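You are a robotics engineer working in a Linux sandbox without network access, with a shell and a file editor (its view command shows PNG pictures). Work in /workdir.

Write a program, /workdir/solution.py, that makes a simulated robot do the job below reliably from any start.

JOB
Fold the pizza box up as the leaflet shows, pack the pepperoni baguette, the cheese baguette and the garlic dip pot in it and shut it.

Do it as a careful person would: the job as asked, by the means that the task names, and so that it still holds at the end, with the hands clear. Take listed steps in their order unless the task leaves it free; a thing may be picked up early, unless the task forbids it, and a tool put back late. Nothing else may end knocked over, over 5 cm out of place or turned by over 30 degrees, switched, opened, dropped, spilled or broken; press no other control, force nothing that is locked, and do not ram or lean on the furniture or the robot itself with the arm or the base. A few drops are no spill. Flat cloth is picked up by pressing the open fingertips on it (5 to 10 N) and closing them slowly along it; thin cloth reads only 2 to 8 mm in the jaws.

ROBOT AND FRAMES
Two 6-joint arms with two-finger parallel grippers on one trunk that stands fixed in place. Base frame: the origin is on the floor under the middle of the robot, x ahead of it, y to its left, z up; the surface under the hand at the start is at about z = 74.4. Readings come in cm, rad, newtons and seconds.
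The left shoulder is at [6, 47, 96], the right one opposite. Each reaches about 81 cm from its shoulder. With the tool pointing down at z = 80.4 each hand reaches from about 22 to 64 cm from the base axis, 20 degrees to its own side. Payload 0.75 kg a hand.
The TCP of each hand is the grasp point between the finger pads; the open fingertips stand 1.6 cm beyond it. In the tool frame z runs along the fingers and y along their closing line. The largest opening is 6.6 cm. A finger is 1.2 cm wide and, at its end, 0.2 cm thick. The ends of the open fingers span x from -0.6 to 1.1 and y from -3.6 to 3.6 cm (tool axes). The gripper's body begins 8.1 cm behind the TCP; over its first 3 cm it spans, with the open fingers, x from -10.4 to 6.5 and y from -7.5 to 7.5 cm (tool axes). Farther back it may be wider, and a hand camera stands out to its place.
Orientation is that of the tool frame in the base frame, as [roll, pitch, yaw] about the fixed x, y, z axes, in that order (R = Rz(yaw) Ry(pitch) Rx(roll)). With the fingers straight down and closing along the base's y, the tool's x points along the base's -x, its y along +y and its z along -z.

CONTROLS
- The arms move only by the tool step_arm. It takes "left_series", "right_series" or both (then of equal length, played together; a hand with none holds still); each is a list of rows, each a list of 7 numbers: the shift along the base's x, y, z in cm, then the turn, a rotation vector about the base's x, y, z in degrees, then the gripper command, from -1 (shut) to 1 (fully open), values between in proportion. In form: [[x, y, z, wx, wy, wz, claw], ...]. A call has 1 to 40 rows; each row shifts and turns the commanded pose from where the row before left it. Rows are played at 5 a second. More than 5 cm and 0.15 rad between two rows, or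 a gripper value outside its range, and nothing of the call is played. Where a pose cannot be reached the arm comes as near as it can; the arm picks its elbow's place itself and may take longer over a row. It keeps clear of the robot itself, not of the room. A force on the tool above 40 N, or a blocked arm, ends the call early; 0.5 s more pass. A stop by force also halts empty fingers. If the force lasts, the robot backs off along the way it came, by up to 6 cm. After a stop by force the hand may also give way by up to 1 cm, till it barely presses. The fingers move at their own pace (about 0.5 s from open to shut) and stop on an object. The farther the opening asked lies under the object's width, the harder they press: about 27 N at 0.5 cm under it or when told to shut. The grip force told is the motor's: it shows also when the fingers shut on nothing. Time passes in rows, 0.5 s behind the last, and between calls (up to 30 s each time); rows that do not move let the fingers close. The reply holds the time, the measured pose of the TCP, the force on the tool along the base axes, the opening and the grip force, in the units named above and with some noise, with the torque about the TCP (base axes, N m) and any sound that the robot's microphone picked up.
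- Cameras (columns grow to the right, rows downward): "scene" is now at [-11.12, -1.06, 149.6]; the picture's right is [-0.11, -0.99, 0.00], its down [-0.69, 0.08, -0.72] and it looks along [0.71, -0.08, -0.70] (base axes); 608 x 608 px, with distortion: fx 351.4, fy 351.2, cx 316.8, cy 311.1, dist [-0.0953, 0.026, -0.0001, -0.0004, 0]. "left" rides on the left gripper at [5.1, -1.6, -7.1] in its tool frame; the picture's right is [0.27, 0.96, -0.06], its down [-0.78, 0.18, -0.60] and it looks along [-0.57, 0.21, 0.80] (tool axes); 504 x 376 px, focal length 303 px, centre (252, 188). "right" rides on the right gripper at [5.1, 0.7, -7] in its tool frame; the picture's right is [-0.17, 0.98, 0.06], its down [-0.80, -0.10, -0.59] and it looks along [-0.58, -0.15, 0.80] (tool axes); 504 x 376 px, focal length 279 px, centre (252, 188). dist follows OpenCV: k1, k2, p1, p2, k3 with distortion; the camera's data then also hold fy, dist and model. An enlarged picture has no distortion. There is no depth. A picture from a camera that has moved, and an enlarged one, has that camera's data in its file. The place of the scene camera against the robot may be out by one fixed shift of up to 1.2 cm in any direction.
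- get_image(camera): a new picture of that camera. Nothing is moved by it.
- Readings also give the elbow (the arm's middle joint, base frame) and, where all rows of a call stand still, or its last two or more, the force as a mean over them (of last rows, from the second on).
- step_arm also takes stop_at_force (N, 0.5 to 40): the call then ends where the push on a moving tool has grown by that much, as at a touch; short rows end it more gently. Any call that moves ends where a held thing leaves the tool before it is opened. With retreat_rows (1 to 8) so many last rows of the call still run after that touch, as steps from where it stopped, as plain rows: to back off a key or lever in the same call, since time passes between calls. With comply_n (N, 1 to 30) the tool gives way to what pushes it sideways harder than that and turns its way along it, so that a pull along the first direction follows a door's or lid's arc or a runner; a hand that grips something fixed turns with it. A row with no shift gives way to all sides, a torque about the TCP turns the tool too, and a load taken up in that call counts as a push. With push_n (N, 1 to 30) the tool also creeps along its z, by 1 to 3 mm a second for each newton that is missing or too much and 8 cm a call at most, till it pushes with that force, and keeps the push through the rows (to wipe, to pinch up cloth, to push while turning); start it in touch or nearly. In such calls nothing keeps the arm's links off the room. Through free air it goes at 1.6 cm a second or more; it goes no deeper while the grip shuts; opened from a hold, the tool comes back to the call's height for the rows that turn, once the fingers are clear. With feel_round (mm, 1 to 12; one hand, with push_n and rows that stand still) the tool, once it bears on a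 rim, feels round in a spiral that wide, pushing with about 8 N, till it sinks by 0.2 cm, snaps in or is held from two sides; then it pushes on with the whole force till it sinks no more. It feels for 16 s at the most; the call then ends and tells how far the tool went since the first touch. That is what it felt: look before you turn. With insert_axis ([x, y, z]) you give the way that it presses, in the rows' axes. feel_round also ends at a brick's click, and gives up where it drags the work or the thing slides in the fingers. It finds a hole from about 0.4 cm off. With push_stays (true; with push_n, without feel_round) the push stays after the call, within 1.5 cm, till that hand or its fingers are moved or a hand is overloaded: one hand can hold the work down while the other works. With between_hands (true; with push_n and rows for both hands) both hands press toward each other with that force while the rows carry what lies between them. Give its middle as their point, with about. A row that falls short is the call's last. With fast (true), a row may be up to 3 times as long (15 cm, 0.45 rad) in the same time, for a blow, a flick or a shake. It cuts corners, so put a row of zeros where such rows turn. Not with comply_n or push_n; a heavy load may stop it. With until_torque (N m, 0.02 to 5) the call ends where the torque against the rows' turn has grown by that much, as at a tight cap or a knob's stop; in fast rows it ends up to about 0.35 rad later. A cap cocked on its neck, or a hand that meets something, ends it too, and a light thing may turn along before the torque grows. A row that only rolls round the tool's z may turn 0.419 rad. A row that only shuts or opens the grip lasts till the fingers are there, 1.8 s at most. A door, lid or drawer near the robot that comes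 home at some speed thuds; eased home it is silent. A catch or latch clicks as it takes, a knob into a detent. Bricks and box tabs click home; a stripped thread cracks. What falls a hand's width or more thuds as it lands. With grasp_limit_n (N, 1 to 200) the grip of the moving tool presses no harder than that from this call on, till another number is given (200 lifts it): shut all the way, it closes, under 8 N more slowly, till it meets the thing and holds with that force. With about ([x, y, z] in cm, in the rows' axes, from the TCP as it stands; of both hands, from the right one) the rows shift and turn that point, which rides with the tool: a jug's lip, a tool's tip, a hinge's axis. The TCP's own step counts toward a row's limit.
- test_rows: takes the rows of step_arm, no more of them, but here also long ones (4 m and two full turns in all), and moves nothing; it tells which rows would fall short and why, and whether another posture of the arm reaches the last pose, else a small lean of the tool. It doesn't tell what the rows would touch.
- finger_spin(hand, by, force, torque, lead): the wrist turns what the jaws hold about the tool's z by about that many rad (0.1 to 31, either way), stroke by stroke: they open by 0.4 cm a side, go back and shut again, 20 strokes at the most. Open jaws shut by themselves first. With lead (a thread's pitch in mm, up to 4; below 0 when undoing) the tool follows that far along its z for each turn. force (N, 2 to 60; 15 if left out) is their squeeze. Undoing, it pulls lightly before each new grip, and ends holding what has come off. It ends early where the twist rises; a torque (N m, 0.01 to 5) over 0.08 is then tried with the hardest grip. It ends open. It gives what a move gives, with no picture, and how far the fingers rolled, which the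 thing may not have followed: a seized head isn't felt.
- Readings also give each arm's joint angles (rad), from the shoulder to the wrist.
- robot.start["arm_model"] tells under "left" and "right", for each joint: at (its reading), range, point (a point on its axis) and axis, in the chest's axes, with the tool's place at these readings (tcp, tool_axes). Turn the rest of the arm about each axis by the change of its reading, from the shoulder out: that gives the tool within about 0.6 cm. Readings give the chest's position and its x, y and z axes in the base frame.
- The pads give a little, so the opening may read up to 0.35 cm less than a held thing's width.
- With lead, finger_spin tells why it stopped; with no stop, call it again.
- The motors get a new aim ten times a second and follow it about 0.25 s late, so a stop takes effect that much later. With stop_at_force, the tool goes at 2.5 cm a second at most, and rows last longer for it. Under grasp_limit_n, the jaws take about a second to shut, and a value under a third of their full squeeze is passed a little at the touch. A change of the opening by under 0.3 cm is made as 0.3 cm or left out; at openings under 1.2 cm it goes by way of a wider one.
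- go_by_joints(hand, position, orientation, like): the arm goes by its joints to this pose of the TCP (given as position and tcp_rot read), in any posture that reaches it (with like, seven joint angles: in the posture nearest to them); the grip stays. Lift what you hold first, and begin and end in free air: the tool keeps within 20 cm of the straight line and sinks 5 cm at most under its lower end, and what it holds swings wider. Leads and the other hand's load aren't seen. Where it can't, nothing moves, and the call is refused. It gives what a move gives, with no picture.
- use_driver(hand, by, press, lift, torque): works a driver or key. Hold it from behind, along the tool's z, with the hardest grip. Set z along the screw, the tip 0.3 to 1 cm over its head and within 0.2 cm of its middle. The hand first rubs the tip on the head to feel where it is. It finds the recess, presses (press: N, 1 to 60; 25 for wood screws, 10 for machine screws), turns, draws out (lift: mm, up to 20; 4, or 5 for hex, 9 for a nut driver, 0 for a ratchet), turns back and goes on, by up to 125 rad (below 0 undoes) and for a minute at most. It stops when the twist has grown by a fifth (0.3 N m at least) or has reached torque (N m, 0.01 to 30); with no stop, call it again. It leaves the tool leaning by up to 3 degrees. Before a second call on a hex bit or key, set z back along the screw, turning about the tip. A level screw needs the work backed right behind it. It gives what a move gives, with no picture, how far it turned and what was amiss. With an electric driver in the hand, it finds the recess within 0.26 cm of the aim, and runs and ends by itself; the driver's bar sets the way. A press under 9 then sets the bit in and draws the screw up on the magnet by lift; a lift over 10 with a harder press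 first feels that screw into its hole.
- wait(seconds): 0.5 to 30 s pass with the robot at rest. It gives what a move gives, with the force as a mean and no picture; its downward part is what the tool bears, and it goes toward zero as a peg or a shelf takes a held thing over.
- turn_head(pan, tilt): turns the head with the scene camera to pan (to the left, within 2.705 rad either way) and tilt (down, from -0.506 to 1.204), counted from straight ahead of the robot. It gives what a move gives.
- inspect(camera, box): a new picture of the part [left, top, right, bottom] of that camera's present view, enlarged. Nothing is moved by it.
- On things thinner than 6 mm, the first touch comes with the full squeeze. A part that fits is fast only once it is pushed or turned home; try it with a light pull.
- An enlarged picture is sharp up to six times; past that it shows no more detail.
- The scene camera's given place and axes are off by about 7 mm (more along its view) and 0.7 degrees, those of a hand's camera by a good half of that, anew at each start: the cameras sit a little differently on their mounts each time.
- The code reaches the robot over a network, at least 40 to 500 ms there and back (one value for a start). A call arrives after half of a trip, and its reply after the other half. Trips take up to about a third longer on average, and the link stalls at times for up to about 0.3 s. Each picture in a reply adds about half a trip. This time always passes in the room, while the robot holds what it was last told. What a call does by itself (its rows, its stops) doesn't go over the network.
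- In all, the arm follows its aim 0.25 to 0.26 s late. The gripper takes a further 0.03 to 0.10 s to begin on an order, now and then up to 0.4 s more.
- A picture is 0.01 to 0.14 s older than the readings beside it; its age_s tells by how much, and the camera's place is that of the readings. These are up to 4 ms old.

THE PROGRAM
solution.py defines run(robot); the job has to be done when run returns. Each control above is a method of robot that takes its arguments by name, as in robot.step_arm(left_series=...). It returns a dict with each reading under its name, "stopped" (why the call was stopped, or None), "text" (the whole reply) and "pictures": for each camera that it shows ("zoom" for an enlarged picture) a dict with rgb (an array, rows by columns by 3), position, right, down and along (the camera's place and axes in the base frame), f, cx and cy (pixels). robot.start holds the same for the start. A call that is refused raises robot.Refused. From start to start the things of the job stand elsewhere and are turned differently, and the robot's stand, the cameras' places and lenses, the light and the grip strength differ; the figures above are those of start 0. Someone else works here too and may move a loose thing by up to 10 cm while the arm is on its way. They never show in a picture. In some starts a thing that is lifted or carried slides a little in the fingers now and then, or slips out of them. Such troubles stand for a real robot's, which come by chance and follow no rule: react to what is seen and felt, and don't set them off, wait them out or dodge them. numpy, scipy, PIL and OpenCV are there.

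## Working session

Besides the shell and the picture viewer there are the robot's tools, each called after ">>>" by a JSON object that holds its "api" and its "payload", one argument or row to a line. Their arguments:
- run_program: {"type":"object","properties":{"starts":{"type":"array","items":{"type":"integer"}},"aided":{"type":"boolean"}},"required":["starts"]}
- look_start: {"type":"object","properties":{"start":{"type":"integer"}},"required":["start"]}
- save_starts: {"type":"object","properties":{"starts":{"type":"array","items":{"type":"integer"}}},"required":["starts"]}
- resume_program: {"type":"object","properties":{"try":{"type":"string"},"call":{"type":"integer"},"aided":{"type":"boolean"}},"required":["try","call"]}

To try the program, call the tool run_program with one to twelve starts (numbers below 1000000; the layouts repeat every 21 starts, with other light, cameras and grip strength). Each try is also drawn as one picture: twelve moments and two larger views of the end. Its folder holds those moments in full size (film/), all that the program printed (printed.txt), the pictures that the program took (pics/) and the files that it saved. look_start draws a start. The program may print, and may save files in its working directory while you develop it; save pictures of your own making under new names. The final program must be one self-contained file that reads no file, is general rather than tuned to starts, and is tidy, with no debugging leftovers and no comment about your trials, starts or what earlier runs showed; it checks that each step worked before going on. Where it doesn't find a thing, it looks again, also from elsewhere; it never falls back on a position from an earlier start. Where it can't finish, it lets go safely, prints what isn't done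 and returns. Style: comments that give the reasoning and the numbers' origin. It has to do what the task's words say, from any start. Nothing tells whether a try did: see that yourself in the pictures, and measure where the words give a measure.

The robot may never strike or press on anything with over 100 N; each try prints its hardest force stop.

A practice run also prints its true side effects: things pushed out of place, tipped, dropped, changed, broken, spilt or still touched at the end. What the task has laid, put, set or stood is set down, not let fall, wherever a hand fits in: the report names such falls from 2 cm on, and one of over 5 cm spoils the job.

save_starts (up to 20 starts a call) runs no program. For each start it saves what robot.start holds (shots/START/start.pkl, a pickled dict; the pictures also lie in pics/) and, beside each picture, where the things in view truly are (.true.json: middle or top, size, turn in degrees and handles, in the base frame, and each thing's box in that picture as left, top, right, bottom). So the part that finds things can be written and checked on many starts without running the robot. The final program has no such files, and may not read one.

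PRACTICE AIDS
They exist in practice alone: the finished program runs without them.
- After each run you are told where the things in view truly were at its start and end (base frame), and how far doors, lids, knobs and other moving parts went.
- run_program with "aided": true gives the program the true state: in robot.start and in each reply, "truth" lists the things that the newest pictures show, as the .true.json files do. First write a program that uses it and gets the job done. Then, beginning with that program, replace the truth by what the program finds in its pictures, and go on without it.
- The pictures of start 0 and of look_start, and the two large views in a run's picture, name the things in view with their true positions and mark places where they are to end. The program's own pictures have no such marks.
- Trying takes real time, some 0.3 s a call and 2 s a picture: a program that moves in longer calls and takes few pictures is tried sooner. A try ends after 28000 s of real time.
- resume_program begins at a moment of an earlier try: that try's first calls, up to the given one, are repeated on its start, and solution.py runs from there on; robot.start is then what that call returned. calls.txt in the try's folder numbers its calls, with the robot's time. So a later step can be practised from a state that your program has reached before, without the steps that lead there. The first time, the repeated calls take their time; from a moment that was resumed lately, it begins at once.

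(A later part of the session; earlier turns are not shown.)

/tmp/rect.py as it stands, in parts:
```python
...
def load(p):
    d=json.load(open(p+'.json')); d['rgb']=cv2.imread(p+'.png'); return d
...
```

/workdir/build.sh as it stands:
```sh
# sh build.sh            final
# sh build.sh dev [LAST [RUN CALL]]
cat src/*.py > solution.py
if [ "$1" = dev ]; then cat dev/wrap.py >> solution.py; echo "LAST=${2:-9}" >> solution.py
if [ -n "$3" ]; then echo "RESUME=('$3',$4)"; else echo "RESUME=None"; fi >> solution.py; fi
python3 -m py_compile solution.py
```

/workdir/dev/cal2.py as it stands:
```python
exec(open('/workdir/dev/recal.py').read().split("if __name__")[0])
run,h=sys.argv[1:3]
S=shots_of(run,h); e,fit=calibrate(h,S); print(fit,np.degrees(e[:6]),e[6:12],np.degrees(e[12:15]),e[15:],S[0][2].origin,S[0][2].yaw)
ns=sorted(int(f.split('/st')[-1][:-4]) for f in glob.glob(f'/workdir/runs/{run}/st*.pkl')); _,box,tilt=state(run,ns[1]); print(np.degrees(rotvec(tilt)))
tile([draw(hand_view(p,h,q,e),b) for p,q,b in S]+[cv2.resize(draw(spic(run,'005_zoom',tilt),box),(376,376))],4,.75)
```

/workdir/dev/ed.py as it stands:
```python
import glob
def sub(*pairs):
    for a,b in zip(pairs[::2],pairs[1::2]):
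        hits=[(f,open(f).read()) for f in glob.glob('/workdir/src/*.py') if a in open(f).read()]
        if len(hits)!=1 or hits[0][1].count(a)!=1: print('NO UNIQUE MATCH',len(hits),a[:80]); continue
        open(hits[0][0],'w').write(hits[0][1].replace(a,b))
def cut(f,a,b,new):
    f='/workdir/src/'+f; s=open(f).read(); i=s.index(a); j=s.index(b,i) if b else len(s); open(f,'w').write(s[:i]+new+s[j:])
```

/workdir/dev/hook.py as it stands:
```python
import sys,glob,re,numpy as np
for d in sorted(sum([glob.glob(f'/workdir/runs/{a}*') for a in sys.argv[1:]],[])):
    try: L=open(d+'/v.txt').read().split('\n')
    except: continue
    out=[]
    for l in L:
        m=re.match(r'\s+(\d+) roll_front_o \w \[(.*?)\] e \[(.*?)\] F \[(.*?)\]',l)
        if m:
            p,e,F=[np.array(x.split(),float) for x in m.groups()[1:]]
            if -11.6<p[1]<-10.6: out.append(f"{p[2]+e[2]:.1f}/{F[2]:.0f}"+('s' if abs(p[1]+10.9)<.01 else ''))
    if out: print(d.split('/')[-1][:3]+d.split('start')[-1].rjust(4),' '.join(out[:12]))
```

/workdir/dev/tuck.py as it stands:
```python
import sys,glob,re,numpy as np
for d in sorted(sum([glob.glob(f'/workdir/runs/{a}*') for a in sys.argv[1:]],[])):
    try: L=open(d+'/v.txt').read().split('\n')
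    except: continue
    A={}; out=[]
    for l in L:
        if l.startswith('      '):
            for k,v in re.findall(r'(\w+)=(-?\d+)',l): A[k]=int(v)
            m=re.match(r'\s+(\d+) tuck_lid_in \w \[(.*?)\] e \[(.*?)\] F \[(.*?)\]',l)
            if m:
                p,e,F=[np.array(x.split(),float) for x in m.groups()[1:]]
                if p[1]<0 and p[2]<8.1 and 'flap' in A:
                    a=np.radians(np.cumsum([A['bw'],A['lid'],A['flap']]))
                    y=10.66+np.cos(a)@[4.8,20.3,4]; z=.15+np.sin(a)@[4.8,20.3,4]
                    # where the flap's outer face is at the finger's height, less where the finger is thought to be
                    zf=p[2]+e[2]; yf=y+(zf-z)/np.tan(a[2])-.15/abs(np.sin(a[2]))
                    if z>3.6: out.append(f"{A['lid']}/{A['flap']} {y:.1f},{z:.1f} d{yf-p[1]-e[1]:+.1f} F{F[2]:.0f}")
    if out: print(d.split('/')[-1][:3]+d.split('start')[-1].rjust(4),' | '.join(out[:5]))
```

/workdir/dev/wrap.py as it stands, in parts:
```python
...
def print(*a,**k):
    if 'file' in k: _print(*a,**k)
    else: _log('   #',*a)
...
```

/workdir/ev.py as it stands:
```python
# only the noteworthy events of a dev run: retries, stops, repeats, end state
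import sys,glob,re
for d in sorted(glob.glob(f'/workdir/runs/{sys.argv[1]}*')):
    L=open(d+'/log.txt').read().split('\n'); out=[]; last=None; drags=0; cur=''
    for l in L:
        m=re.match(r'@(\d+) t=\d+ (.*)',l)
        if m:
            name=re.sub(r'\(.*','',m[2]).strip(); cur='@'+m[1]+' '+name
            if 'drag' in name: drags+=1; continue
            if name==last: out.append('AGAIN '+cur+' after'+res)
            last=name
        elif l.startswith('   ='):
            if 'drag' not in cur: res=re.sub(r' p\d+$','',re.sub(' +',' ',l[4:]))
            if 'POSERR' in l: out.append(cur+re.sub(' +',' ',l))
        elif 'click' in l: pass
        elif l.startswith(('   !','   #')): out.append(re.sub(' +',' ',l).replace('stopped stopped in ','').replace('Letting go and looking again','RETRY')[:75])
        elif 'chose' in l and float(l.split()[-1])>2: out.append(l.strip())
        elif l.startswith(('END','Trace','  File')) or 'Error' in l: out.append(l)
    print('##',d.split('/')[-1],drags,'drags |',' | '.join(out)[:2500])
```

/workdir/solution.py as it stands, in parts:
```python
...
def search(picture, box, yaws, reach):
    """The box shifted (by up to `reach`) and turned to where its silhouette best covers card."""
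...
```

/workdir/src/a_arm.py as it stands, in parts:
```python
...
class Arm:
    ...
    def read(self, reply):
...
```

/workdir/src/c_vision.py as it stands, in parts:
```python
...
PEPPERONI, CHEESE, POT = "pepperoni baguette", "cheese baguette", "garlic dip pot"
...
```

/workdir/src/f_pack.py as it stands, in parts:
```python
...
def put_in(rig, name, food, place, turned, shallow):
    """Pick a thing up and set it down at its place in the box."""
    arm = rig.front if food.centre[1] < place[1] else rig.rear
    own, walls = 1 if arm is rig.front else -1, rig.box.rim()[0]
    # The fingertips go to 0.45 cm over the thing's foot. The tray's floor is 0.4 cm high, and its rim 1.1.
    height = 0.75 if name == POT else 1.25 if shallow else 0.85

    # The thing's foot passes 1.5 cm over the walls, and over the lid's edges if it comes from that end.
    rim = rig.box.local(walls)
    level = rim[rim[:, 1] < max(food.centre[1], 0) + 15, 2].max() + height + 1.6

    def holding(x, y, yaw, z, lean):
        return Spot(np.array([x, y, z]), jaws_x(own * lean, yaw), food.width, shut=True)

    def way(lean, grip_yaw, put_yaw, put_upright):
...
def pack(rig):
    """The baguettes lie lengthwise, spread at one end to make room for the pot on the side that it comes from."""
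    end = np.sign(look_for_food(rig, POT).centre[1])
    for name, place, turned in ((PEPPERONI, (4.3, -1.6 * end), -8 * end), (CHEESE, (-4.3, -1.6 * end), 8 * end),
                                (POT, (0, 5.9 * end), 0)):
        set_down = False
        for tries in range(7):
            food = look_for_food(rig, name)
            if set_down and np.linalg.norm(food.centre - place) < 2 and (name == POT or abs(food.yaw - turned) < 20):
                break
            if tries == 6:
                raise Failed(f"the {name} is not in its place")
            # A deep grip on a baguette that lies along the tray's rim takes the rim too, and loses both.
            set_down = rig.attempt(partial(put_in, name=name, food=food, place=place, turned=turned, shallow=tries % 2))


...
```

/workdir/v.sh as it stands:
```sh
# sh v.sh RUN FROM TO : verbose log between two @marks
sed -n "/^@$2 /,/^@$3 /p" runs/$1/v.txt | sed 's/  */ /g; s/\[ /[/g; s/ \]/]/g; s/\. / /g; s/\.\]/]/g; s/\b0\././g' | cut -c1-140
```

```bash
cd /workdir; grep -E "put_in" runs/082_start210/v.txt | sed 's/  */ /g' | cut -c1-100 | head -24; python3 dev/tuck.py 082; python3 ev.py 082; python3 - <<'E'
import json
T=json.load(open('/workdir/shots/210/pics/000_scene.true.json'))
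T=T if isinstance(T,list) else [v for v in T.values() if isinstance(v,list)][0]
for t in T:
    if any(k in t['name'] for k in ('tray','baguette','pot')): print({k:v for k,v in t.items() if k in('name','centre','size')})
E
```

```text
@581 t=1357 put_in pepperoni baguette (array([ 5.1, -40.1]), -12, 5.6) -8.0 1
 chose put_in r [0, 0, 0, 0] 1 strain 0.0
 585 put_in r [ 5.1 -40.4 4.8] e [-0.2 0.2 -0. ] F [1 0 4] w6.5 sL=91 sR=92 beL=91 beR=94 fw=90 top=
 587 put_in r [ 5.1 -40.4 3.6] e [-0.1 -0.1 -0. ] F [-1 1 3] w6.5
 588 put_in r [ 5.1 -40.4 3.6] e [0.2 0.1 0. ] F [-8 1 1] w6.5
 589 put_in r [ 5.1 -40.4 3.6] e [-0. -0. -0.] F [12 -2 -6] w6.5
 590 put_in r [ 5.1 -40.4 1.2] e [-0.1 -0. -0. ] F [ 1 -1 4] w6.5
 593 put_in r [ 5.1 -40.4 7.9] e [0.2 0.1 0.1] F [ 1 0 -8] w4.6
 595 put_in r [ 4.3 -1.6 7.9] e [-0.1 -0.4 -0.3] F [-10 -8 0] w4.6 bw=12 lid=-2 wR=101
 598 put_in r [ 4.3 -1.6 3.2] e [-0.1 -0.1 -0.1] F [0 0 3] w4.6
 600 put_in r [ 4.3 -1.6 1.2] e [ 0.1 -0.1 0.1] F [0 0 4] w4.6
@610 t=1400 put_in cheese baguette (array([ -6.6, -35.2]), -19, 5.5) 8.0 1
 chose put_in r [0, 0, 0, 0] -1 strain 0.0
 615 put_in r [ -6.2 -35. 4.8] e [-0.2 0.1 -0. ] F [1 0 4] w6.6
 617 put_in r [ -6.2 -35. 3.6] e [-0.2 0.1 -0.1] F [-5 1 4] w6.6
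 618 put_in r [ -6.2 -35. 3.6] e [ 0.4 -0.1 0.2] F [ 1 0 -7] w6.6
 619 put_in r [ -6.2 -35. 3.6] e [-0.2 0.1 -0.1] F [0 0 3] w6.6
 620 put_in r [ -6.2 -35. 1.2] e [-0. -0.1 -0.1] F [1 0 4] w6.6
 621 put_in r [ -6.2 -35. 1.2] e [ 0.1 -0. 0.1] F [ 0 -1 -9] w6.6
 624 put_in r [ -6.2 -35. 7.9] e [-0. -0.1 -0. ] F [ 0 0 -8] w4.6
 626 put_in r [-4.3 -1.6 7.9] e [-0. -0.3 -0.5] F [-6 -8 0] w4.6 wL=96
 629 put_in r [-4.3 -1.6 3.2] e [-0.1 -0.1 -0.1] F [1 1 4] w4.6
 631 put_in r [-4.3 -1.6 1.2] e [0.2 0.1 0.1] F [-6 -6 3] w4.6
 632 put_in r [-4.3 -1.6 1.2] e [-0.1 -0.1 -0. ] F [4 4 4] w4.6
082 210 78/106 -8.5,6.5 d-0.1 F5 | 82/106 -8.6,5.2 d-0.2 F3 | 84/99 -9.1,4.5 d-0.2 F3 | 86/90 -9.7,3.8 d+0.8 F-5
## 082_start210 0 drags |  # The box is folded, packed and shut. | END 721 t=1648 sL=90 sR=92 beL=89 beR=90 fw=89 top=83 in=96 bw=88 lid=94 wL=96 wR=101 flap=86
{'name': 'pepperoni baguette', 'centre': [44.8, -55.5, 75.6], 'size': [12.4, 4.8, 1.7]}
{'name': 'cheese baguette', 'centre': [33.3, -50.2, 75.6], 'size': [12.4, 4.8, 1.7]}
{'name': 'garlic dip pot', 'centre': [41.2, 39.2, 75.5], 'size': [4.6, 4.6, 2.3]}
{'name': 'baking tray', 'centre': [40.0, -52.2, 74.9], 'size': [16.4, 20.6, 0.9]}
```

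```bash
cd /workdir && python3 - <<'E'
exec(open('/workdir/dev/ed.py').read())
sub('''    # The fingertips go to 0.45 cm over the thing's foot. The tray's floor is 0.4 cm high, and its rim 1.1.
    height = 0.75 if name == POT else 1.25 if shallow else 0.85
''','''    # The fingertips stay just above the tray's rim, which is 0.95 cm high; the bread ends at 2.05.
    height = 0.75 if name == POT else 1.35 if shallow else 1.1
''')
sub('''            # A deep grip on a baguette that lies along the tray's rim takes the rim too, and loses both.
''','''            # A grip that catches the tray's rim loses the baguette with it, so every other one is shallower.
''')
E
sh build.sh dev
```

```text
(no output)
```

>>> {"api": "run_program", "payload": {
  "starts": [206,213,216,219,225],
  "aided": true
}}

```text
start 206: the program ran to its end; ended at 2268 s after 847 calls; force stops 1, the hardest at 40 N; side effects: none; picture: runs/083_start206/film.png
truly, at the start (base frame, cm): pizza box middle [37.5, -6.8, 73.4], turned 32.0 degrees; pepperoni baguette middle [58.6, -43.0, 74.5], turned 100.0 degrees; pizza box inside top [37.4, -6.7, 73.5], turned 32.0 degrees; cheese baguette middle [67.6, -46.7, 74.5], turned -129.0 degrees; garlic dip pot middle [38.7, 40.4, 74.5], turned 98.0 degrees; pizza box back wall middle [30.5, 4.3, 73.4], turned to -0.0 degrees (shut 90.0, open 0.0); pizza box right back ear middle [41.2, 10.9, 73.4], turned to 0.0 degrees (shut 90.0, open 0.0); pizza box lid middle [23.9, 14.9, 73.4], turned to 0.0 degrees (shut 90.0, open 0.0); pizza box right lid wing middle [33.5, 21.4, 73.4], turned to 0.0 degrees (shut 90.0, open 0.0); pizza box right side middle [48.1, -0.1, 73.4], turned to 0.0 degrees (shut 90.0, open 0.0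); pizza box left front ear middle [33.8, -24.7, 73.4], turned to 0.0 degrees (shut 90.0, open 0.0); pizza box inner wall middle [47.3, -22.5, 73.4], turned to 0.0 degrees (shut 90.0, open 0.0); pizza box wall top middle [45.8, -20.2, 73.4], turned to -0.0 degrees (shut 90.0, open 0.0); pizza box front wall middle [44.4, -17.9, 73.4], turned to -0.0 degrees (shut 90.0, open 0.0); pizza box left side middle [26.8, -13.5, 73.4], turned to 0.0 degrees (shut 90.0, open 0.0); pizza box lid flap middle [17.5, 25.2, 73.4], turned to 0.0 degrees (shut 90.0, open 0.0)
truly, at the end (base frame, cm): pizza box middle [43.8, -5.9, 73.4], turned -3.0 degrees; garlic dip pot middle [44.2, -0.2, 74.8], turned 98.0 degrees; baking tray middle [62.6, -44.4, 73.8], turned 61.0 degrees
truly, parts that move: pizza box back wall turns from 90 (shut) to 0 (open) degrees: -0 at the start, -0.4 to 90.8 on the way, 87.5 at the end; pizza box right back ear turns from 90 (shut) to 0 (open) degrees: 0 at the start, -11.7 to 172 on the way, 89.5 at the end; pizza box lid turns from 90 (shut) to 0 (open) degrees: 0 at the start, -2.4 to 93.9 on the way, 93.9 at the end; pizza box right lid wing turns from 90 (shut) to 0 (open) degrees: 0 at the start, 0 to 164.8 on the way, 96.7 at the end; pizza box right side turns from 90 (shut) to 0 (open) degrees: 0 at the start, -6.5 to 140.1 on the way, 91.4 at the end; pizza box left front ear turns from 90 (shut) to 0 (open) degrees: 0 at the start, -1.2 to 172 on the way, 89.6 at the end; pizza box inner wall turns from 90 (shut) to 0 (open) degrees: 0 at the start, 0 to 108.4 on the way, 95.4 at the end; pizza box wall top turns from 90 (shut) to 0 (open) degrees: -0 at the start, -0 to 101.3 on the way, 83.7 at the end

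start 213: the program ran to its end; ended at 2136 s after 907 calls; force stops 3, the hardest at 40 N; side effects: none; picture: runs/083_start213/film.png
truly, at the start (base frame, cm): pizza box middle [35.0, -20.2, 74.5], turned 5.0 degrees; pepperoni baguette middle [37.1, -57.1, 75.7], turned -161.0 degrees; pizza box inside top [35.0, -20.1, 74.7], turned 5.0 degrees; cheese baguette middle [36.1, -48.7, 75.7], turned 3.0 degrees; garlic dip pot middle [36.5, 31.4, 75.7], turned -71.0 degrees; pizza box back wall middle [33.9, -7.2, 74.5], turned to -0.0 degrees (shut 90.0, open 0.0); pizza box left back ear middle [21.4, -8.3, 74.5], turned to 0.0 degrees (shut 90.0, open 0.0); pizza box lid middle [32.9, 5.3, 74.5], turned to 0.0 degrees (shut 90.0, open 0.0); pizza box left lid wing middle [21.3, 4.7, 74.5], turned to 0.0 degrees (shut 90.0, open 0.0); pizza box left side middle [22.5, -21.3, 74.5], turned to 0.0 degrees (shut 90.0, open 0.0); pizza box right back ear middle [46.4, -6.2, 74.5], turned to 0.0 degrees (shut 90.0, open 0.0); pizza box right lid wing middle [44.4, 6.6, 74.5], turned to 0.0 degrees (shut 90.0, open 0.0); pizza box lid flap middle [31.9, 17.4, 74.5], turned to 0.0 degrees (shut 90.0, open 0.0); pizza box wall top middle [36.3, -36.0, 74.5], turned to 0.0 degrees (shut 90.0, open 0.0); pizza box inner wall middle [36.5, -38.7, 74.5], turned to 0.0 degrees (shut 90.0, open 0.0); pizza box front wall middle [36.1, -33.3, 74.5], turned to -0.0 degrees (shut 90.0, open 0.0)
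truly, at the end (base frame, cm): pizza box middle [41.0, -11.6, 74.5], turned -4.0 degrees; garlic dip pot middle [41.5, -5.6, 76.0], turned -72.0 degrees; baking tray middle [39.0, -53.1, 74.9], turned 3.0 degrees; pizza box wall top middle [40.3, -21.9, 79.4], turned to 82.1 degrees (shut 90.0, open 0.0)
truly, parts that move: pizza box back wall turns from 90 (shut) to 0 (open) degrees: -0 at the start, -0 to 90.8 on the way, 87.5 at the end; pizza box left back ear turns from 90 (shut) to 0 (open) degrees: 0 at the start, -9.3 to 172 on the way, 89.7 at the end; pizza box lid turns from 90 (shut) to 0 (open) degrees: 0 at the start, -2.3 to 93.9 on the way, 93.9 at the end; pizza box left lid wing turns from 90 (shut) to 0 (open) degrees: 0 at the start, 0 to 160.9 on the way, 95.2 at the end; pizza box left side turns from 90 (shut) to 0 (open) degrees: 0 at the start, 0 to 138.9 on the way, 88.9 at the end; pizza box right back ear turns from 90 (shut) to 0 (open) degrees: 0 at the start, -8.7 to 172 on the way, 89.6 at the end; pizza box right lid wing turns from 90 (shut) to 0 (open) degrees: 0 at the start, 0 to 170.5 on the way, 99.2 at the end; pizza box lid flap turns from 90 (shut) to 0 (open) degrees: 0 at the start, 0 to 106.4 on the way, 85.9 at the end

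start 216: the program ran to its end; ended at 2460 s after 1015 calls; force stops 0; side effects: none; picture: runs/083_start216/film.png
truly, at the start (base frame, cm): pizza box middle [49.4, -14.2, 74.5], turned 3.0 degrees; pepperoni baguette middle [47.4, -46.4, 75.7], turned 11.0 degrees; pizza box inside top [49.3, -14.0, 74.6], turned 3.0 degrees; cheese baguette middle [52.2, -53.0, 75.7], turned -159.0 degrees; garlic dip pot middle [53.8, 34.8, 75.5], turned -149.0 degrees; pizza box left back ear middle [36.1, -1.9, 74.5], turned to 0.0 degrees (shut 90.0, open 0.0); baking tray middle [48.4, -49.8, 74.8], turned -153.0 degrees; pizza box left lid wing middle [36.3, 11.1, 74.5], turned to 0.0 degrees (shut 90.0, open 0.0); pizza box inner wall middle [50.4, -32.7, 74.5], turned to 0.0 degrees (shut 90.0, open 0.0); pizza box wall top middle [50.2, -30.0, 74.5], turned to 0.0 degrees (shut 90.0, open 0.0); pizza box left front ear middle [37.6, -28.1, 74.5], turned to -0.0 degrees (shut 90.0, open 0.0); pizza box left side middle [36.8, -14.9, 74.5], turned to 0.0 degrees (shut 90.0, open 0.0); pizza box front wall middle [50.1, -27.3, 74.5], turned to -0.0 degrees (shut 90.0, open 0.0); pizza box back wall middle [48.6, -1.1, 74.5], turned to -0.0 degrees (shut 90.0, open 0.0); pizza box lid middle [47.9, 11.4, 74.5], turned to 0.0 degrees (shut 90.0, open 0.0); pizza box right front ear middle [62.6, -26.7, 74.5], turned to -0.0 degrees (shut 90.0, open 0.0)
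truly, at the end (base frame, cm): pizza box middle [41.1, -9.6, 74.5], turned 1.0 degrees; garlic dip pot middle [41.6, -3.9, 75.8], turned -151.0 degrees; baking tray middle [48.4, -49.8, 74.8], turned -153.0 degrees
truly, parts that move: pizza box left back ear turns from 90 (shut) to 0 (open) degrees: 0 at the start, -9.9 to 172 on the way, 92.2 at the end; pizza box left lid wing turns from 90 (shut) to 0 (open) degrees: 0 at the start, -3.4 to 161.2 on the way, 96 at the end; pizza box inner wall turns from 90 (shut) to 0 (open) degrees: 0 at the start, 0 to 104.5 on the way, 92.5 at the end; pizza box wall top turns from 90 (shut) to 0 (open) degrees: 0 at the start, 0 to 101.3 on the way, 86.7 at the end; pizza box left front ear turns from 90 (shut) to 0 (open) degrees: -0 at the start, -9.9 to 172 on the way, 89.6 at the end; pizza box left side turns from 90 (shut) to 0 (open) degrees: 0 at the start, 0 to 139.3 on the way, 89.7 at the end; pizza box front wall turns from 90 (shut) to 0 (open) degrees: -0 at the start, -0.9 to 91.1 on the way, 89.4 at the end; pizza box back wall turns from 90 (shut) to 0 (open) degrees: -0 at the start, -0 to 90.6 on the way, 88 at the end

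start 219: the program ran to its end; ended at 1744 s after 747 calls; force stops 0; side effects: none; picture: runs/083_start219/film.png
truly, at the start (base frame, cm): pizza box middle [42.9, -2.8, 74.4], turned 1.0 degrees; pepperoni baguette middle [55.3, -37.5, 75.6], turned 64.0 degrees; pizza box inside top [42.9, -2.6, 74.5], turned 1.0 degrees; cheese baguette middle [58.1, -49.3, 75.6], turned -127.0 degrees; garlic dip pot middle [58.8, 42.0, 75.4], turned 92.0 degrees; pizza box left back ear middle [30.1, 10.0, 74.4], turned to 0.0 degrees (shut 90.0, open 0.0); pizza box back wall middle [42.7, 10.3, 74.4], turned to -0.0 degrees (shut 90.0, open 0.0); pizza box left side middle [30.4, -3.0, 74.4], turned to 0.0 degrees (shut 90.0, open 0.0); pizza box inner wall middle [43.3, -21.3, 74.4], turned to 0.0 degrees (shut 90.0, open 0.0); pizza box wall top middle [43.3, -18.6, 74.4], turned to 0.0 degrees (shut 90.0, open 0.0); pizza box left front ear middle [30.7, -16.3, 74.4], turned to -0.0 degrees (shut 90.0, open 0.0); pizza box left lid wing middle [30.8, 22.9, 74.4], turned to 0.0 degrees (shut 90.0, open 0.0); pizza box front wall middle [43.2, -15.8, 74.4], turned to -0.0 degrees (shut 90.0, open 0.0); pizza box lid middle [42.4, 22.9, 74.4], turned to 0.0 degrees (shut 90.0, open 0.0); pizza box right back ear middle [55.2, 10.5, 74.4], turned to 0.0 degrees (shut 90.0, open 0.0); pizza box right side middle [55.5, -2.5, 74.4], turned to 0.0 degrees (shut 90.0, open 0.0)
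truly, at the end (base frame, cm): pizza box middle [42.3, -8.9, 74.4], turned 0.0 degrees; garlic dip pot middle [42.4, -2.8, 75.7], turned 92.0 degrees; baking tray middle [56.1, -43.1, 74.8], turned 36.0 degrees
truly, parts that move: pizza box left back ear turns from 90 (shut) to 0 (open) degrees: 0 at the start, -9.2 to 172 on the way, 89.4 at the end; pizza box back wall turns from 90 (shut) to 0 (open) degrees: -0 at the start, -0 to 90.7 on the way, 87.5 at the end; pizza box left side turns from 90 (shut) to 0 (open) degrees: 0 at the start, 0 to 138.8 on the way, 90.1 at the end; pizza box inner wall turns from 90 (shut) to 0 (open) degrees: 0 at the start, 0 to 109 on the way, 94.5 at the end; pizza box wall top turns from 90 (shut) to 0 (open) degrees: 0 at the start, 0 to 102.8 on the way, 84.6 at the end; pizza box left front ear turns from 90 (shut) to 0 (open) degrees: -0 at the start, -9.2 to 172 on the way, 89.6 at the end; pizza box left lid wing turns from 90 (shut) to 0 (open) degrees: 0 at the start, -0.1 to 166.5 on the way, 98.2 at the end; pizza box front wall turns from 90 (shut) to 0 (open) degrees: -0 at the start, -0.5 to 90.8 on the way, 89.4 at the end

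start 225: the program ran to its end; ended at 2325 s after 906 calls; force stops 1, the hardest at 40 N; side effects: none; picture: runs/083_start225/film.png
truly, at the start (base frame, cm): pizza box middle [48.6, -1.0, 73.4], turned 13.0 degrees; pepperoni baguette middle [50.9, -32.6, 74.6], turned 112.0 degrees; pizza box inside top [48.5, -0.8, 73.5], turned 13.0 degrees; cheese baguette middle [58.5, -40.2, 74.6], turned -139.0 degrees; garlic dip pot middle [64.2, 43.2, 74.4], turned -44.0 degrees; pizza box left back ear middle [33.4, 8.8, 73.4], turned to 0.0 degrees (shut 90.0, open 0.0); pizza box left front ear middle [39.5, -16.8, 73.4], turned to -0.0 degrees (shut 90.0, open 0.0); pizza box left side middle [36.4, -3.9, 73.4], turned to 0.0 degrees (shut 90.0, open 0.0); pizza box left lid wing middle [31.3, 21.6, 73.4], turned to 0.0 degrees (shut 90.0, open 0.0); pizza box back wall middle [45.5, 11.7, 73.4], turned to -0.0 degrees (shut 90.0, open 0.0); pizza box wall top middle [52.3, -16.4, 73.4], turned to 0.0 degrees (shut 90.0, open 0.0); pizza box inner wall middle [52.9, -19.0, 73.4], turned to 0.0 degrees (shut 90.0, open 0.0); pizza box front wall middle [51.6, -13.7, 73.4], turned to -0.0 degrees (shut 90.0, open 0.0); pizza box lid middle [42.6, 23.9, 73.4], turned to 0.0 degrees (shut 90.0, open 0.0); baking tray middle [54.6, -35.6, 73.7], turned 51.0 degrees; pizza box right back ear middle [57.8, 14.6, 73.4], turned to 0.0 degrees (shut 90.0, open 0.0)
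truly, at the end (base frame, cm): pizza box middle [39.1, -12.0, 73.4], turned 0.0 degrees; garlic dip pot middle [39.0, -6.8, 74.7], turned -88.0 degrees; pizza box wall top middle [39.2, -22.4, 78.2], turned to 83.8 degrees (shut 90.0, open 0.0); baking tray middle [54.6, -35.6, 73.7], turned 51.0 degrees; pizza box front wall middle [39.2, -22.7, 75.8], turned to 89.4 degrees (shut 90.0, open 0.0); pizza box inner wall middle [39.2, -22.0, 75.9], turned to 95.3 degrees (shut 90.0, open 0.0)
truly, parts that move: pizza box left back ear turns from 90 (shut) to 0 (open) degrees: 0 at the start, -7.2 to 172 on the way, 89.5 at the end; pizza box left front ear turns from 90 (shut) to 0 (open) degrees: -0 at the start, -7.2 to 172 on the way, 89.6 at the end; pizza box left side turns from 90 (shut) to 0 (open) degrees: 0 at the start, 0 to 137.9 on the way, 90.7 at the end; pizza box left lid wing turns from 90 (shut) to 0 (open) degrees: 0 at the start, 0 to 156.7 on the way, 91.5 at the end; pizza box back wall turns from 90 (shut) to 0 (open) degrees: -0 at the start, -3.5 to 90.7 on the way, 87.5 at the end; pizza box wall top turns from 90 (shut) to 0 (open) degrees: 0 at the start, 0 to 101.5 on the way, 83.8 at the end; pizza box inner wall turns from 90 (shut) to 0 (open) degrees: 0 at the start, 0 to 109.4 on the way, 95.3 at the end; pizza box front wall turns from 90 (shut) to 0 (open) degrees: -0 at the start, -1.8 to 90.8 on the way, 89.4 at the end
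```

```bash
cd /workdir; mkdir -p bak/083 && cp -r src bak/083/; python3 ev.py 083 | sed 's/END.*//' | cut -c1-700; python3 dev/tuck.py 083; python3 dev/hook.py 083; for r in runs/083*; do echo $(grep "^cal" $r/log.txt | awk '{print $4}') "| r" $(grep "press r" $r/v.txt | tr -d ']' | awk '{print $NF}' | head -6) "| l" $(grep "press l" $r/v.txt | tr -d ']' | awk '{print $NF}' | head -8); done
```

```text
## 083_start206 7 drags |  ! 18 calibrate_arm left hand row 39 (row 39: the arm would meet the robot' | chose drag_box l [10, 0] 1 strain 4.0 |  ! 66 drag_box left hand row 3 (row 3: the arm would meet the robot's body; |  ! 67 drag_box left hand row 1 (row 1: the arm would meet the robot's body; | chose drag_box l [10, 0] 1 strain 3.8 |  ! 90 drag_box left hand row 2 (row 2: the arm would meet the robot's body; |  ! 91 drag_box left hand row 1 (row 1: the arm would meet the robot's body; | chose drag_box l [10, 30] 1 strain 3.1 |  ! 409 fold_ear row 8 (right hand): the force on the tool passed its limit  |  ! 736 put_in right hand row 26 (row 26: the arm is stretched; short by 1.0 |  # The 
## 083_start213 10 drags |  ! 387 fold_ear row 8 (right hand): the force on the tool passed its limit  |  ! 536 roll_front_over row 4 (right hand): the held thing left the tool; th |  ! 542 roll_front_over row 3 (right hand): the force on the tool passed its |  ! 547 roll_front_over row 4 (right hand): the force on the tool passed its | AGAIN @682 fold_wing -1 after [ 42.1 -17.9] -7 bw=0(1) wL=86(87) |  # The box is folded, packed and shut. | 
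## 083_start216 14 drags |  # RETRY: the ear slid off the finger. | AGAIN @98 raise_ear after [ 49.2 -15. ] 1 feR=-0(0) |  # RETRY: the ear slid off the finger. | AGAIN @135 raise_ear after [ 42.2 -14.2] -2 feR=0(2) | @269 crease_far_side = [42. -5.1] 1 POSERR [0.85 0.12] sR=5(21) p327 | AGAIN @289 crease_far_side after [42. -5.1] 1 POSERR [0.85 0.12] sR=5(21) | @289 crease_far_side = [42.2 -4.9] 2 POSERR [0.45 0.04] sR=17(25) p348 | @356 fold_ear 1 -1 far front ear = [41.3 -4.9] -1 POSERR [0.31 0.13] sR=77(76) feR=92(94) p421 | @499 crease_front_wall = [40.3 -6.9] 4 POSERR [0.32 0.04] fw=7(13) p564 | @521 crease_top_strip = [40.1 -6.9] 3 POSERR [0.31 0.07] fw=12(16) top=63(59) p589 | AGAIN 
## 083_start219 4 drags | AGAIN @515 fold_wing -1 after [ 43.4 -18.2] 1 bw=0(1) wL=84(83) |  # The box is folded, packed and shut. | 
## 083_start225 13 drags |  ! 486 roll_front_over row 4 (right hand): the force on the tool passed its |  ! 838 put_in row 1 (left hand): the held thing left the tool; the commande |  # The box is folded, packed and shut. | 
083 206 78/101 -8.9,6.5 d-0.2 F5 | 81/101 -8.9,5.5 d-0.2 F4 | 84/99 -9.1,4.5 d-0.2 F4
083 213 77/100 -8.9,6.9 d-0.2 F4 | 82/100 -9.0,5.2 d-0.3 F4 | 84/97 -9.2,4.5 d-0.3 F4
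083 216 76/108 -8.4,6.9 d-0.0 F5 | 80/108 -8.5,5.5 d+0.0 F3 | 82/108 -8.5,4.8 d+0.1 F4 | 85/92 -9.6,3.8 d+0.8 F-5
083 219 77/103 -8.7,6.9 d-0.2 F3 | 81/103 -8.8,5.5 d-0.2 F5 | 84/98 -9.1,4.5 d-0.2 F4
083 225 79/106 -8.6,5.9 d-0.3 F4 | 81/104 -8.8,5.2 d-0.2 F4 | 84/100 -9.1,4.1 d-0.2 F4
083 206 3.8/6 3.6/4s 3.8/-7s 4.0/-10s 4.1/-6 4.0/5 4.3/8 4.3/25 4.1/32 0.9/4
083 213 3.8/-5 3.5/4s 3.8/-10s 4.1/-10s 4.1/-4 4.0/3 4.1/7 3.5/14 2.1/9 1.7/1 1.6/6
083 216 3.9/-3 3.2/4s 4.0/-10s 4.1/-5 4.2/5 4.3/8 4.0/20 2.2/6 1.8/-1 1.5/8
083 219 3.6/5 3.6/-5s 3.9/-8s 3.9/-7s 4.1/-6 4.0/4 4.1/8 3.6/13 2.1/8 1.6/7 1.5/0
083 225 3.7/3 3.7/-2s 3.9/-7s 4.0/-8s 3.9/0 4.2/5 4.3/6 3.8/13 1.6/7 1.5/0
1.01 1.01 0.99 0.98 | r 0.57 0.62 0.64 0.76 0.73 0.56 | l 1.53 1.41 0.37 0.6 0.63 0.56 0.68 0.62
1.01 1.00 0.99 0.99 | r 0.5 0.53 0.6 0.56 0.58 0.55 | l 0.56 0.48 0.88 0.88 0.58 0.6 0.63 0.84
1.01 1.01 | r 0.61 0.52 0.6 0.52 0.65 0.52 | l 0.49 0.47 0.52 0.28 0.48 0.51 0.51 0.51
0.99 1.00 | r 0.5 0.6 0.57 0.51 0.67 0.65 | l 0.66 0.9 0.96 0.96 0.92 0.94 0.96 1.05
0.93 1.00 | r 0.6 0.6 0.6 0.59 0.73 0.58 | l 0.51 0.49 0.51 0.53 0.55 0.68 0.62 0.51
```

```bash
cd /workdir && grep -B9 -A8 "! 838" runs/083_start225/v.txt | sed 's/  */ /g' | cut -c1-130; echo; grep -B4 -A7 "! 409" runs/083_start206/v.txt | sed 's/  */ /g' | cut -c1-120;  echo; grep -B2 -A4 "! 387" runs/083_start213/v.txt | sed 's/  */ /g' | cut -c1-120; python3 ev.py 083_start216 | cut -c680-1500; python3 dev/cal2.py 083_start219 left 2>&1 | tail -3
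```

```text
 823 put_in l [24.3 55.8 3.2] e [-0.1 0.1 -0.1] F [-12 -2 3] w6.6
 824 put_in l [24.3 55.8 3.2] e [-0.1 -0. -0. ] F [-11 0 3] w6.6
 825 put_in l [24.3 55.8 0.8] e [ 0.4 -0.1 0.5] F [-2 0 5] w6.6
 826 put_in l [24.3 55.8 0.8] e [-0.4 0.1 -0.4] F [0 0 3] w6.6
 827 put_in l [24.3 55.8 0.8] e [-0.1 0. -0.1] F [ 3 0 -6] w6.6
 830 put_in l [24.3 55.8 11.2] e [ 0. -0.1 -0.3] F [ 2 0 -8] w4.4
 832 put_in l [ 0. 5.9 11.2] e [ 0. 0.4 -0.3] F [-10 12 1] w4.4
 835 put_in l [0. 5.9 3.1] e [ 0.1 -0. 0. ] F [-10 10 4] w4.4
 837 put_in l [0. 5.9 1.1] e [ 0.1 -0.2 0.5] F [-9 12 6] w4.4
 ! 838 put_in stopped stopped in row 1 (left hand): the held thing left the tool; the commanded pose is now
 838 put_in l [0. 5.9 1.1] e [-0.2 0.3 -0.4] F [-3 4 1] w3.8
 = [ 40.5 -12.8] -0 p888
@850 STEP shut
@850 t=2145 close_lid
 chose pinch_side r [45] 1 strain 0.0
 853 pinch_side r [-10.3 -3. 5.9] e [-0.1 -0.2 -0.1] F [-4 -2 5] w3.5
 854 pinch_side r [-10.2 -3. 3. ] e [ 0.2 0.2 -0. ] F [-3 -4 6] w3.5
 855 pinch_side r [-10.2 -3. 3. ] e [-0.1 0. 0.1] F [ 4 3 -10] w3.5

 chose fold_ear l [40, 10, 0] -1 strain 0.0
 406 fold_ear l [ 8.4 14.9 7. ] e [-0.1 0. 0. ] F [17 -6 -6] w6.0
 407 fold_ear l [ 8.4 14.9 2.4] e [-0.2 -0.1 0.1] F [-10 4 6] w6.0
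 408 fold_ear l [6.8 9.8 2.4] e [ 0.1 0.2 -0.2] F [-11 7 4] w6.0 beR=104
 ! 409 fold_ear stopped stopped in row 8 (right hand): the force on the tool passed its limit at 40 N (the re
 410 fold_ear l [9.7 6.5 2.4] e [ 0.4 0.7 -0.1] F [-8 4 3] w1.1 sR=86 beR=172 fw=0
 = [40.7 -7.2] -4 sR=81(78) beR=96(97) p465
@417 t=1145 stand_side_up 1
 chose stand_side_up l [40, 0] 1 strain 0.0
 420 stand_side_u l [0 4 2] e [-0.3 0.1 -0.2] F [-8 8 5] w4.0 sR=78 beR=97 y=-63
 421 stand_side_u l [0. 4. 0.6] e [ 0.2 -0.1 0.1] F [ 0 3 14] w4.0
 press l [0.13 3.93 0.67]

 385 fold_ear l [-8.4 14.9 2.4] e [-0.2 0.1 -0.2] F [-1 2 4] w6.0
 386 fold_ear l [-6.8 9.8 2.4] e [ 0.4 0.1 -0.1] F [-5 13 2] w6.0 beL=102
 ! 387 fold_ear stopped stopped in row 8 (right hand): the force on the tool passed its limit at 40 N (the re
 388 fold_ear l [-9.7 6.5 2.4] e [-0.3 0.6 -0. ] F [ 0 3 -1] w1.0 sL=94 beL=172 x=421 y=-139 yaw=6
 = [ 43.3 -13. ] 5 sL=94(94) beL=80(152) p437
@395 t=983 fold_ear 1 1 far back ear
 chose fold_ear r [35, 0] 1 strain 0.0
=63(59) p589 | AGAIN @717 fold_wing -1 after [ 47.3 -22.1] -0 bw=0(1) wL=88(89) | @931 put_in garlic dip pot = [41.8 -9.3] 0 POSERR [0.26 0.15] p1004 | @961 close_lid = [41.8 -9.4] 0 POSERR [0.32 0.14] bw=88(88) lid=91(93) p1062 |  # The box is folded, packed and shut. | END 1015 t=2459 sL=90 sR=91 feL=90 feR=90 beL=92 beR=92 fw=89 top=87 in=92 bw=88 lid=93 wL=96 wR=102 flap=86
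    S=shots_of(run,h); e,fit=calibrate(h,S); print(fit,np.degrees(e[:6]),e[6:12],np.degrees(e[12:15]),e[15:],S[0][2].origin,S[0][2].yaw)
  File "<string>", line 5, in shots_of
FileNotFoundError: [Errno 2] No such file or directory: '/workdir/shots/219/start.pkl'
```

>>> {"api": "save_starts", "payload": {
  "starts": [213,216,219,225]
}}

```text
shots/213: start.pkl, pics/000_scene.true.json, pics/000_right.true.json, pics/000_left.true.json
shots/216: start.pkl, pics/000_scene.true.json, pics/000_right.true.json, pics/000_left.true.json
shots/219: start.pkl, pics/000_scene.true.json, pics/000_right.true.json, pics/000_left.true.json
shots/225: start.pkl, pics/000_scene.true.json, pics/000_right.true.json, pics/000_left.true.json
```

```bash
cd /workdir && sh v.sh 083_start213 395 682 | grep -E "beL=" | head -5; grep -hoE "[fb]e[LR]=[0-9]+\((1[1-7][0-9])\)" runs/06[3-9]*/log.txt runs/07*/log.txt runs/08*/log.txt | tr '\n' ' '; python3 dev/cal2.py 083_start219 left 2>&1 | tail -3; sh v.sh 083_start216 269 289 | cut -c1-125
```

```text
 398 fold_ear r [0 -3.5 2] e [-0 0 -0] F [-9 -3 4] w4.0 beL=152 x=423
 405 fold_ear l [6.4 8.8 1.1] e [.3 .5 -.2] F [-8 13 7] w5.0 beL=150 beR=105 x=426 y=-143
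 406 fold_ear l [6.6 13.3 7] e [.4 -.5 .7] F [0 0 -7] w5.0 sL=83 sR=74 beL=96 beR=52
 = [43.8 -13.4] 5 sL=94(83) sR=81(79) beL=80(96) beR=96(94) p460
beL=84(152) beL=80(152) 0.9876308277830638 [-0.45  0.2  -0.02  0.39 -2.07  1.96] [-0.46 -0.21 -0.37 -0.4  -0.21  0.13] [-0.52 -0.18  0.23] [0.09 0.02 0.04] [42.77 -3.13 73.64] 0.8002092649609369
[-0.59 -0.35  0.  ]
@269 t=652 crease_far_side
 chose crease_far_side r [20, 0] -1 strain .0
 272 crease_far_s r [11.7 -6 2] e [0 -.1 -.3] F [-12 -7 3] w0.0 x=406 y=-55 yaw=0
 273 crease_far_s r [11.7 -6 .6] e [-.1 -.2 -.1] F [9 5 11] w0.0
 press r [11.57 -6.22 .5]
 chose pinch_side l [40] -1 strain .0
 276 pinch_side l [-11 7 5.9] e [0 .1 -.1] F [2 -1 5] w3.5
 277 pinch_side l [-10.5 7 2.1] e [0 -.1 -0] F [-5 5 6] w3.5
 278 pinch_side l [-10.5 7 2.1] e [.2 0 .1] F [8 -10 -3] w0.2 sL=88
 279 tip_up l [-1.6 7 17.2] e [-1.6 -.6 -.6] F [-18 11 2] w0.2 sL=78 sR=43 fw=2 bw=4 lid=8 x=435 y=-57 yaw=2 tilt=44
 281 tip_up l [-8 7 10] e [.5 .2 .4] F [6 -6 -4] w0.2 sL=80 sR=24 lid=5 x=416 y=-54 yaw=-1 tilt=24
 284 tip_up l [-10.4 7 2.3] e [.3 .1 0] F [1 0 4] w0.2 sL=90 sR=21 lid=-2 x=408 yaw=1 tilt=1
 = [42 -5.1] 1 POSERR [.85 .12] sR=5(21) p327
@289 t=712 crease_far_side
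```

View /tmp/m.png

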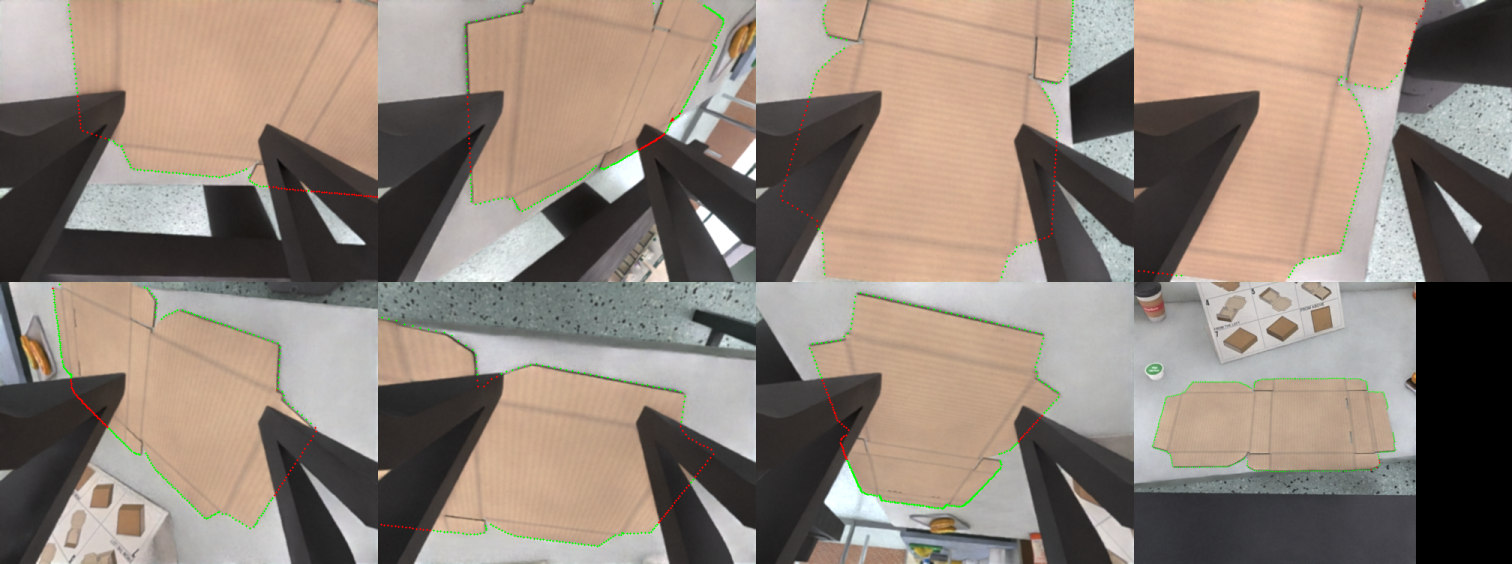

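```bash
cd /workdir && sh build.sh && python3 - <<'E'
import ast,re
s=open('/workdir/solution.py').read(); t=ast.parse(s)
names=[n.name for n in ast.walk(t) if isinstance(n,(ast.FunctionDef,ast.ClassDef))]+[n.id for b in t.body if isinstance(b,ast.Assign) for n in ast.walk(b.targets[0]) if isinstance(n,ast.Name)]+[a.asname or a.name for b in t.body if isinstance(b,(ast.Import,ast.ImportFrom)) for a in b.names]
print('unused',[n for n in set(names) if len(re.findall(r'\b'+n+r'\b',s))<2])
for f in ast.walk(t):
    if isinstance(f,ast.FunctionDef):
        st={n.id for n in ast.walk(f) if isinstance(n,ast.Name) and isinstance(n.ctx,ast.Store)}; ld={n.id for n in ast.walk(f) if isinstance(n,ast.Name) and isinstance(n.ctx,ast.Load)}
        if st-ld-{'_'}: print(f.name,st-ld-{'_'})
print(max(map(len,s.split('\n'))),[l.strip()[:90] for l in s.split('\n') if re.search(r'truth|open\(|pickle|trial|earlier|debug|\bruns?\b',l)])
E
mkdir -p bak/084 && cp -r src solution.py bak/084/
```

```text
unused ['LOWER_LIMIT', 'UPPER_LIMIT']
138 ['# The box frame lies on the table under the middle of the base: x runs away from', '# The margins in strain() add up to about 7 cm; beyond them the hand would run into someth', '"""The soft arm may run 1 cm ahead of its aim, so the finger keeps 1.4 cm from the flap\'s ', 'def run(robot):']
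```

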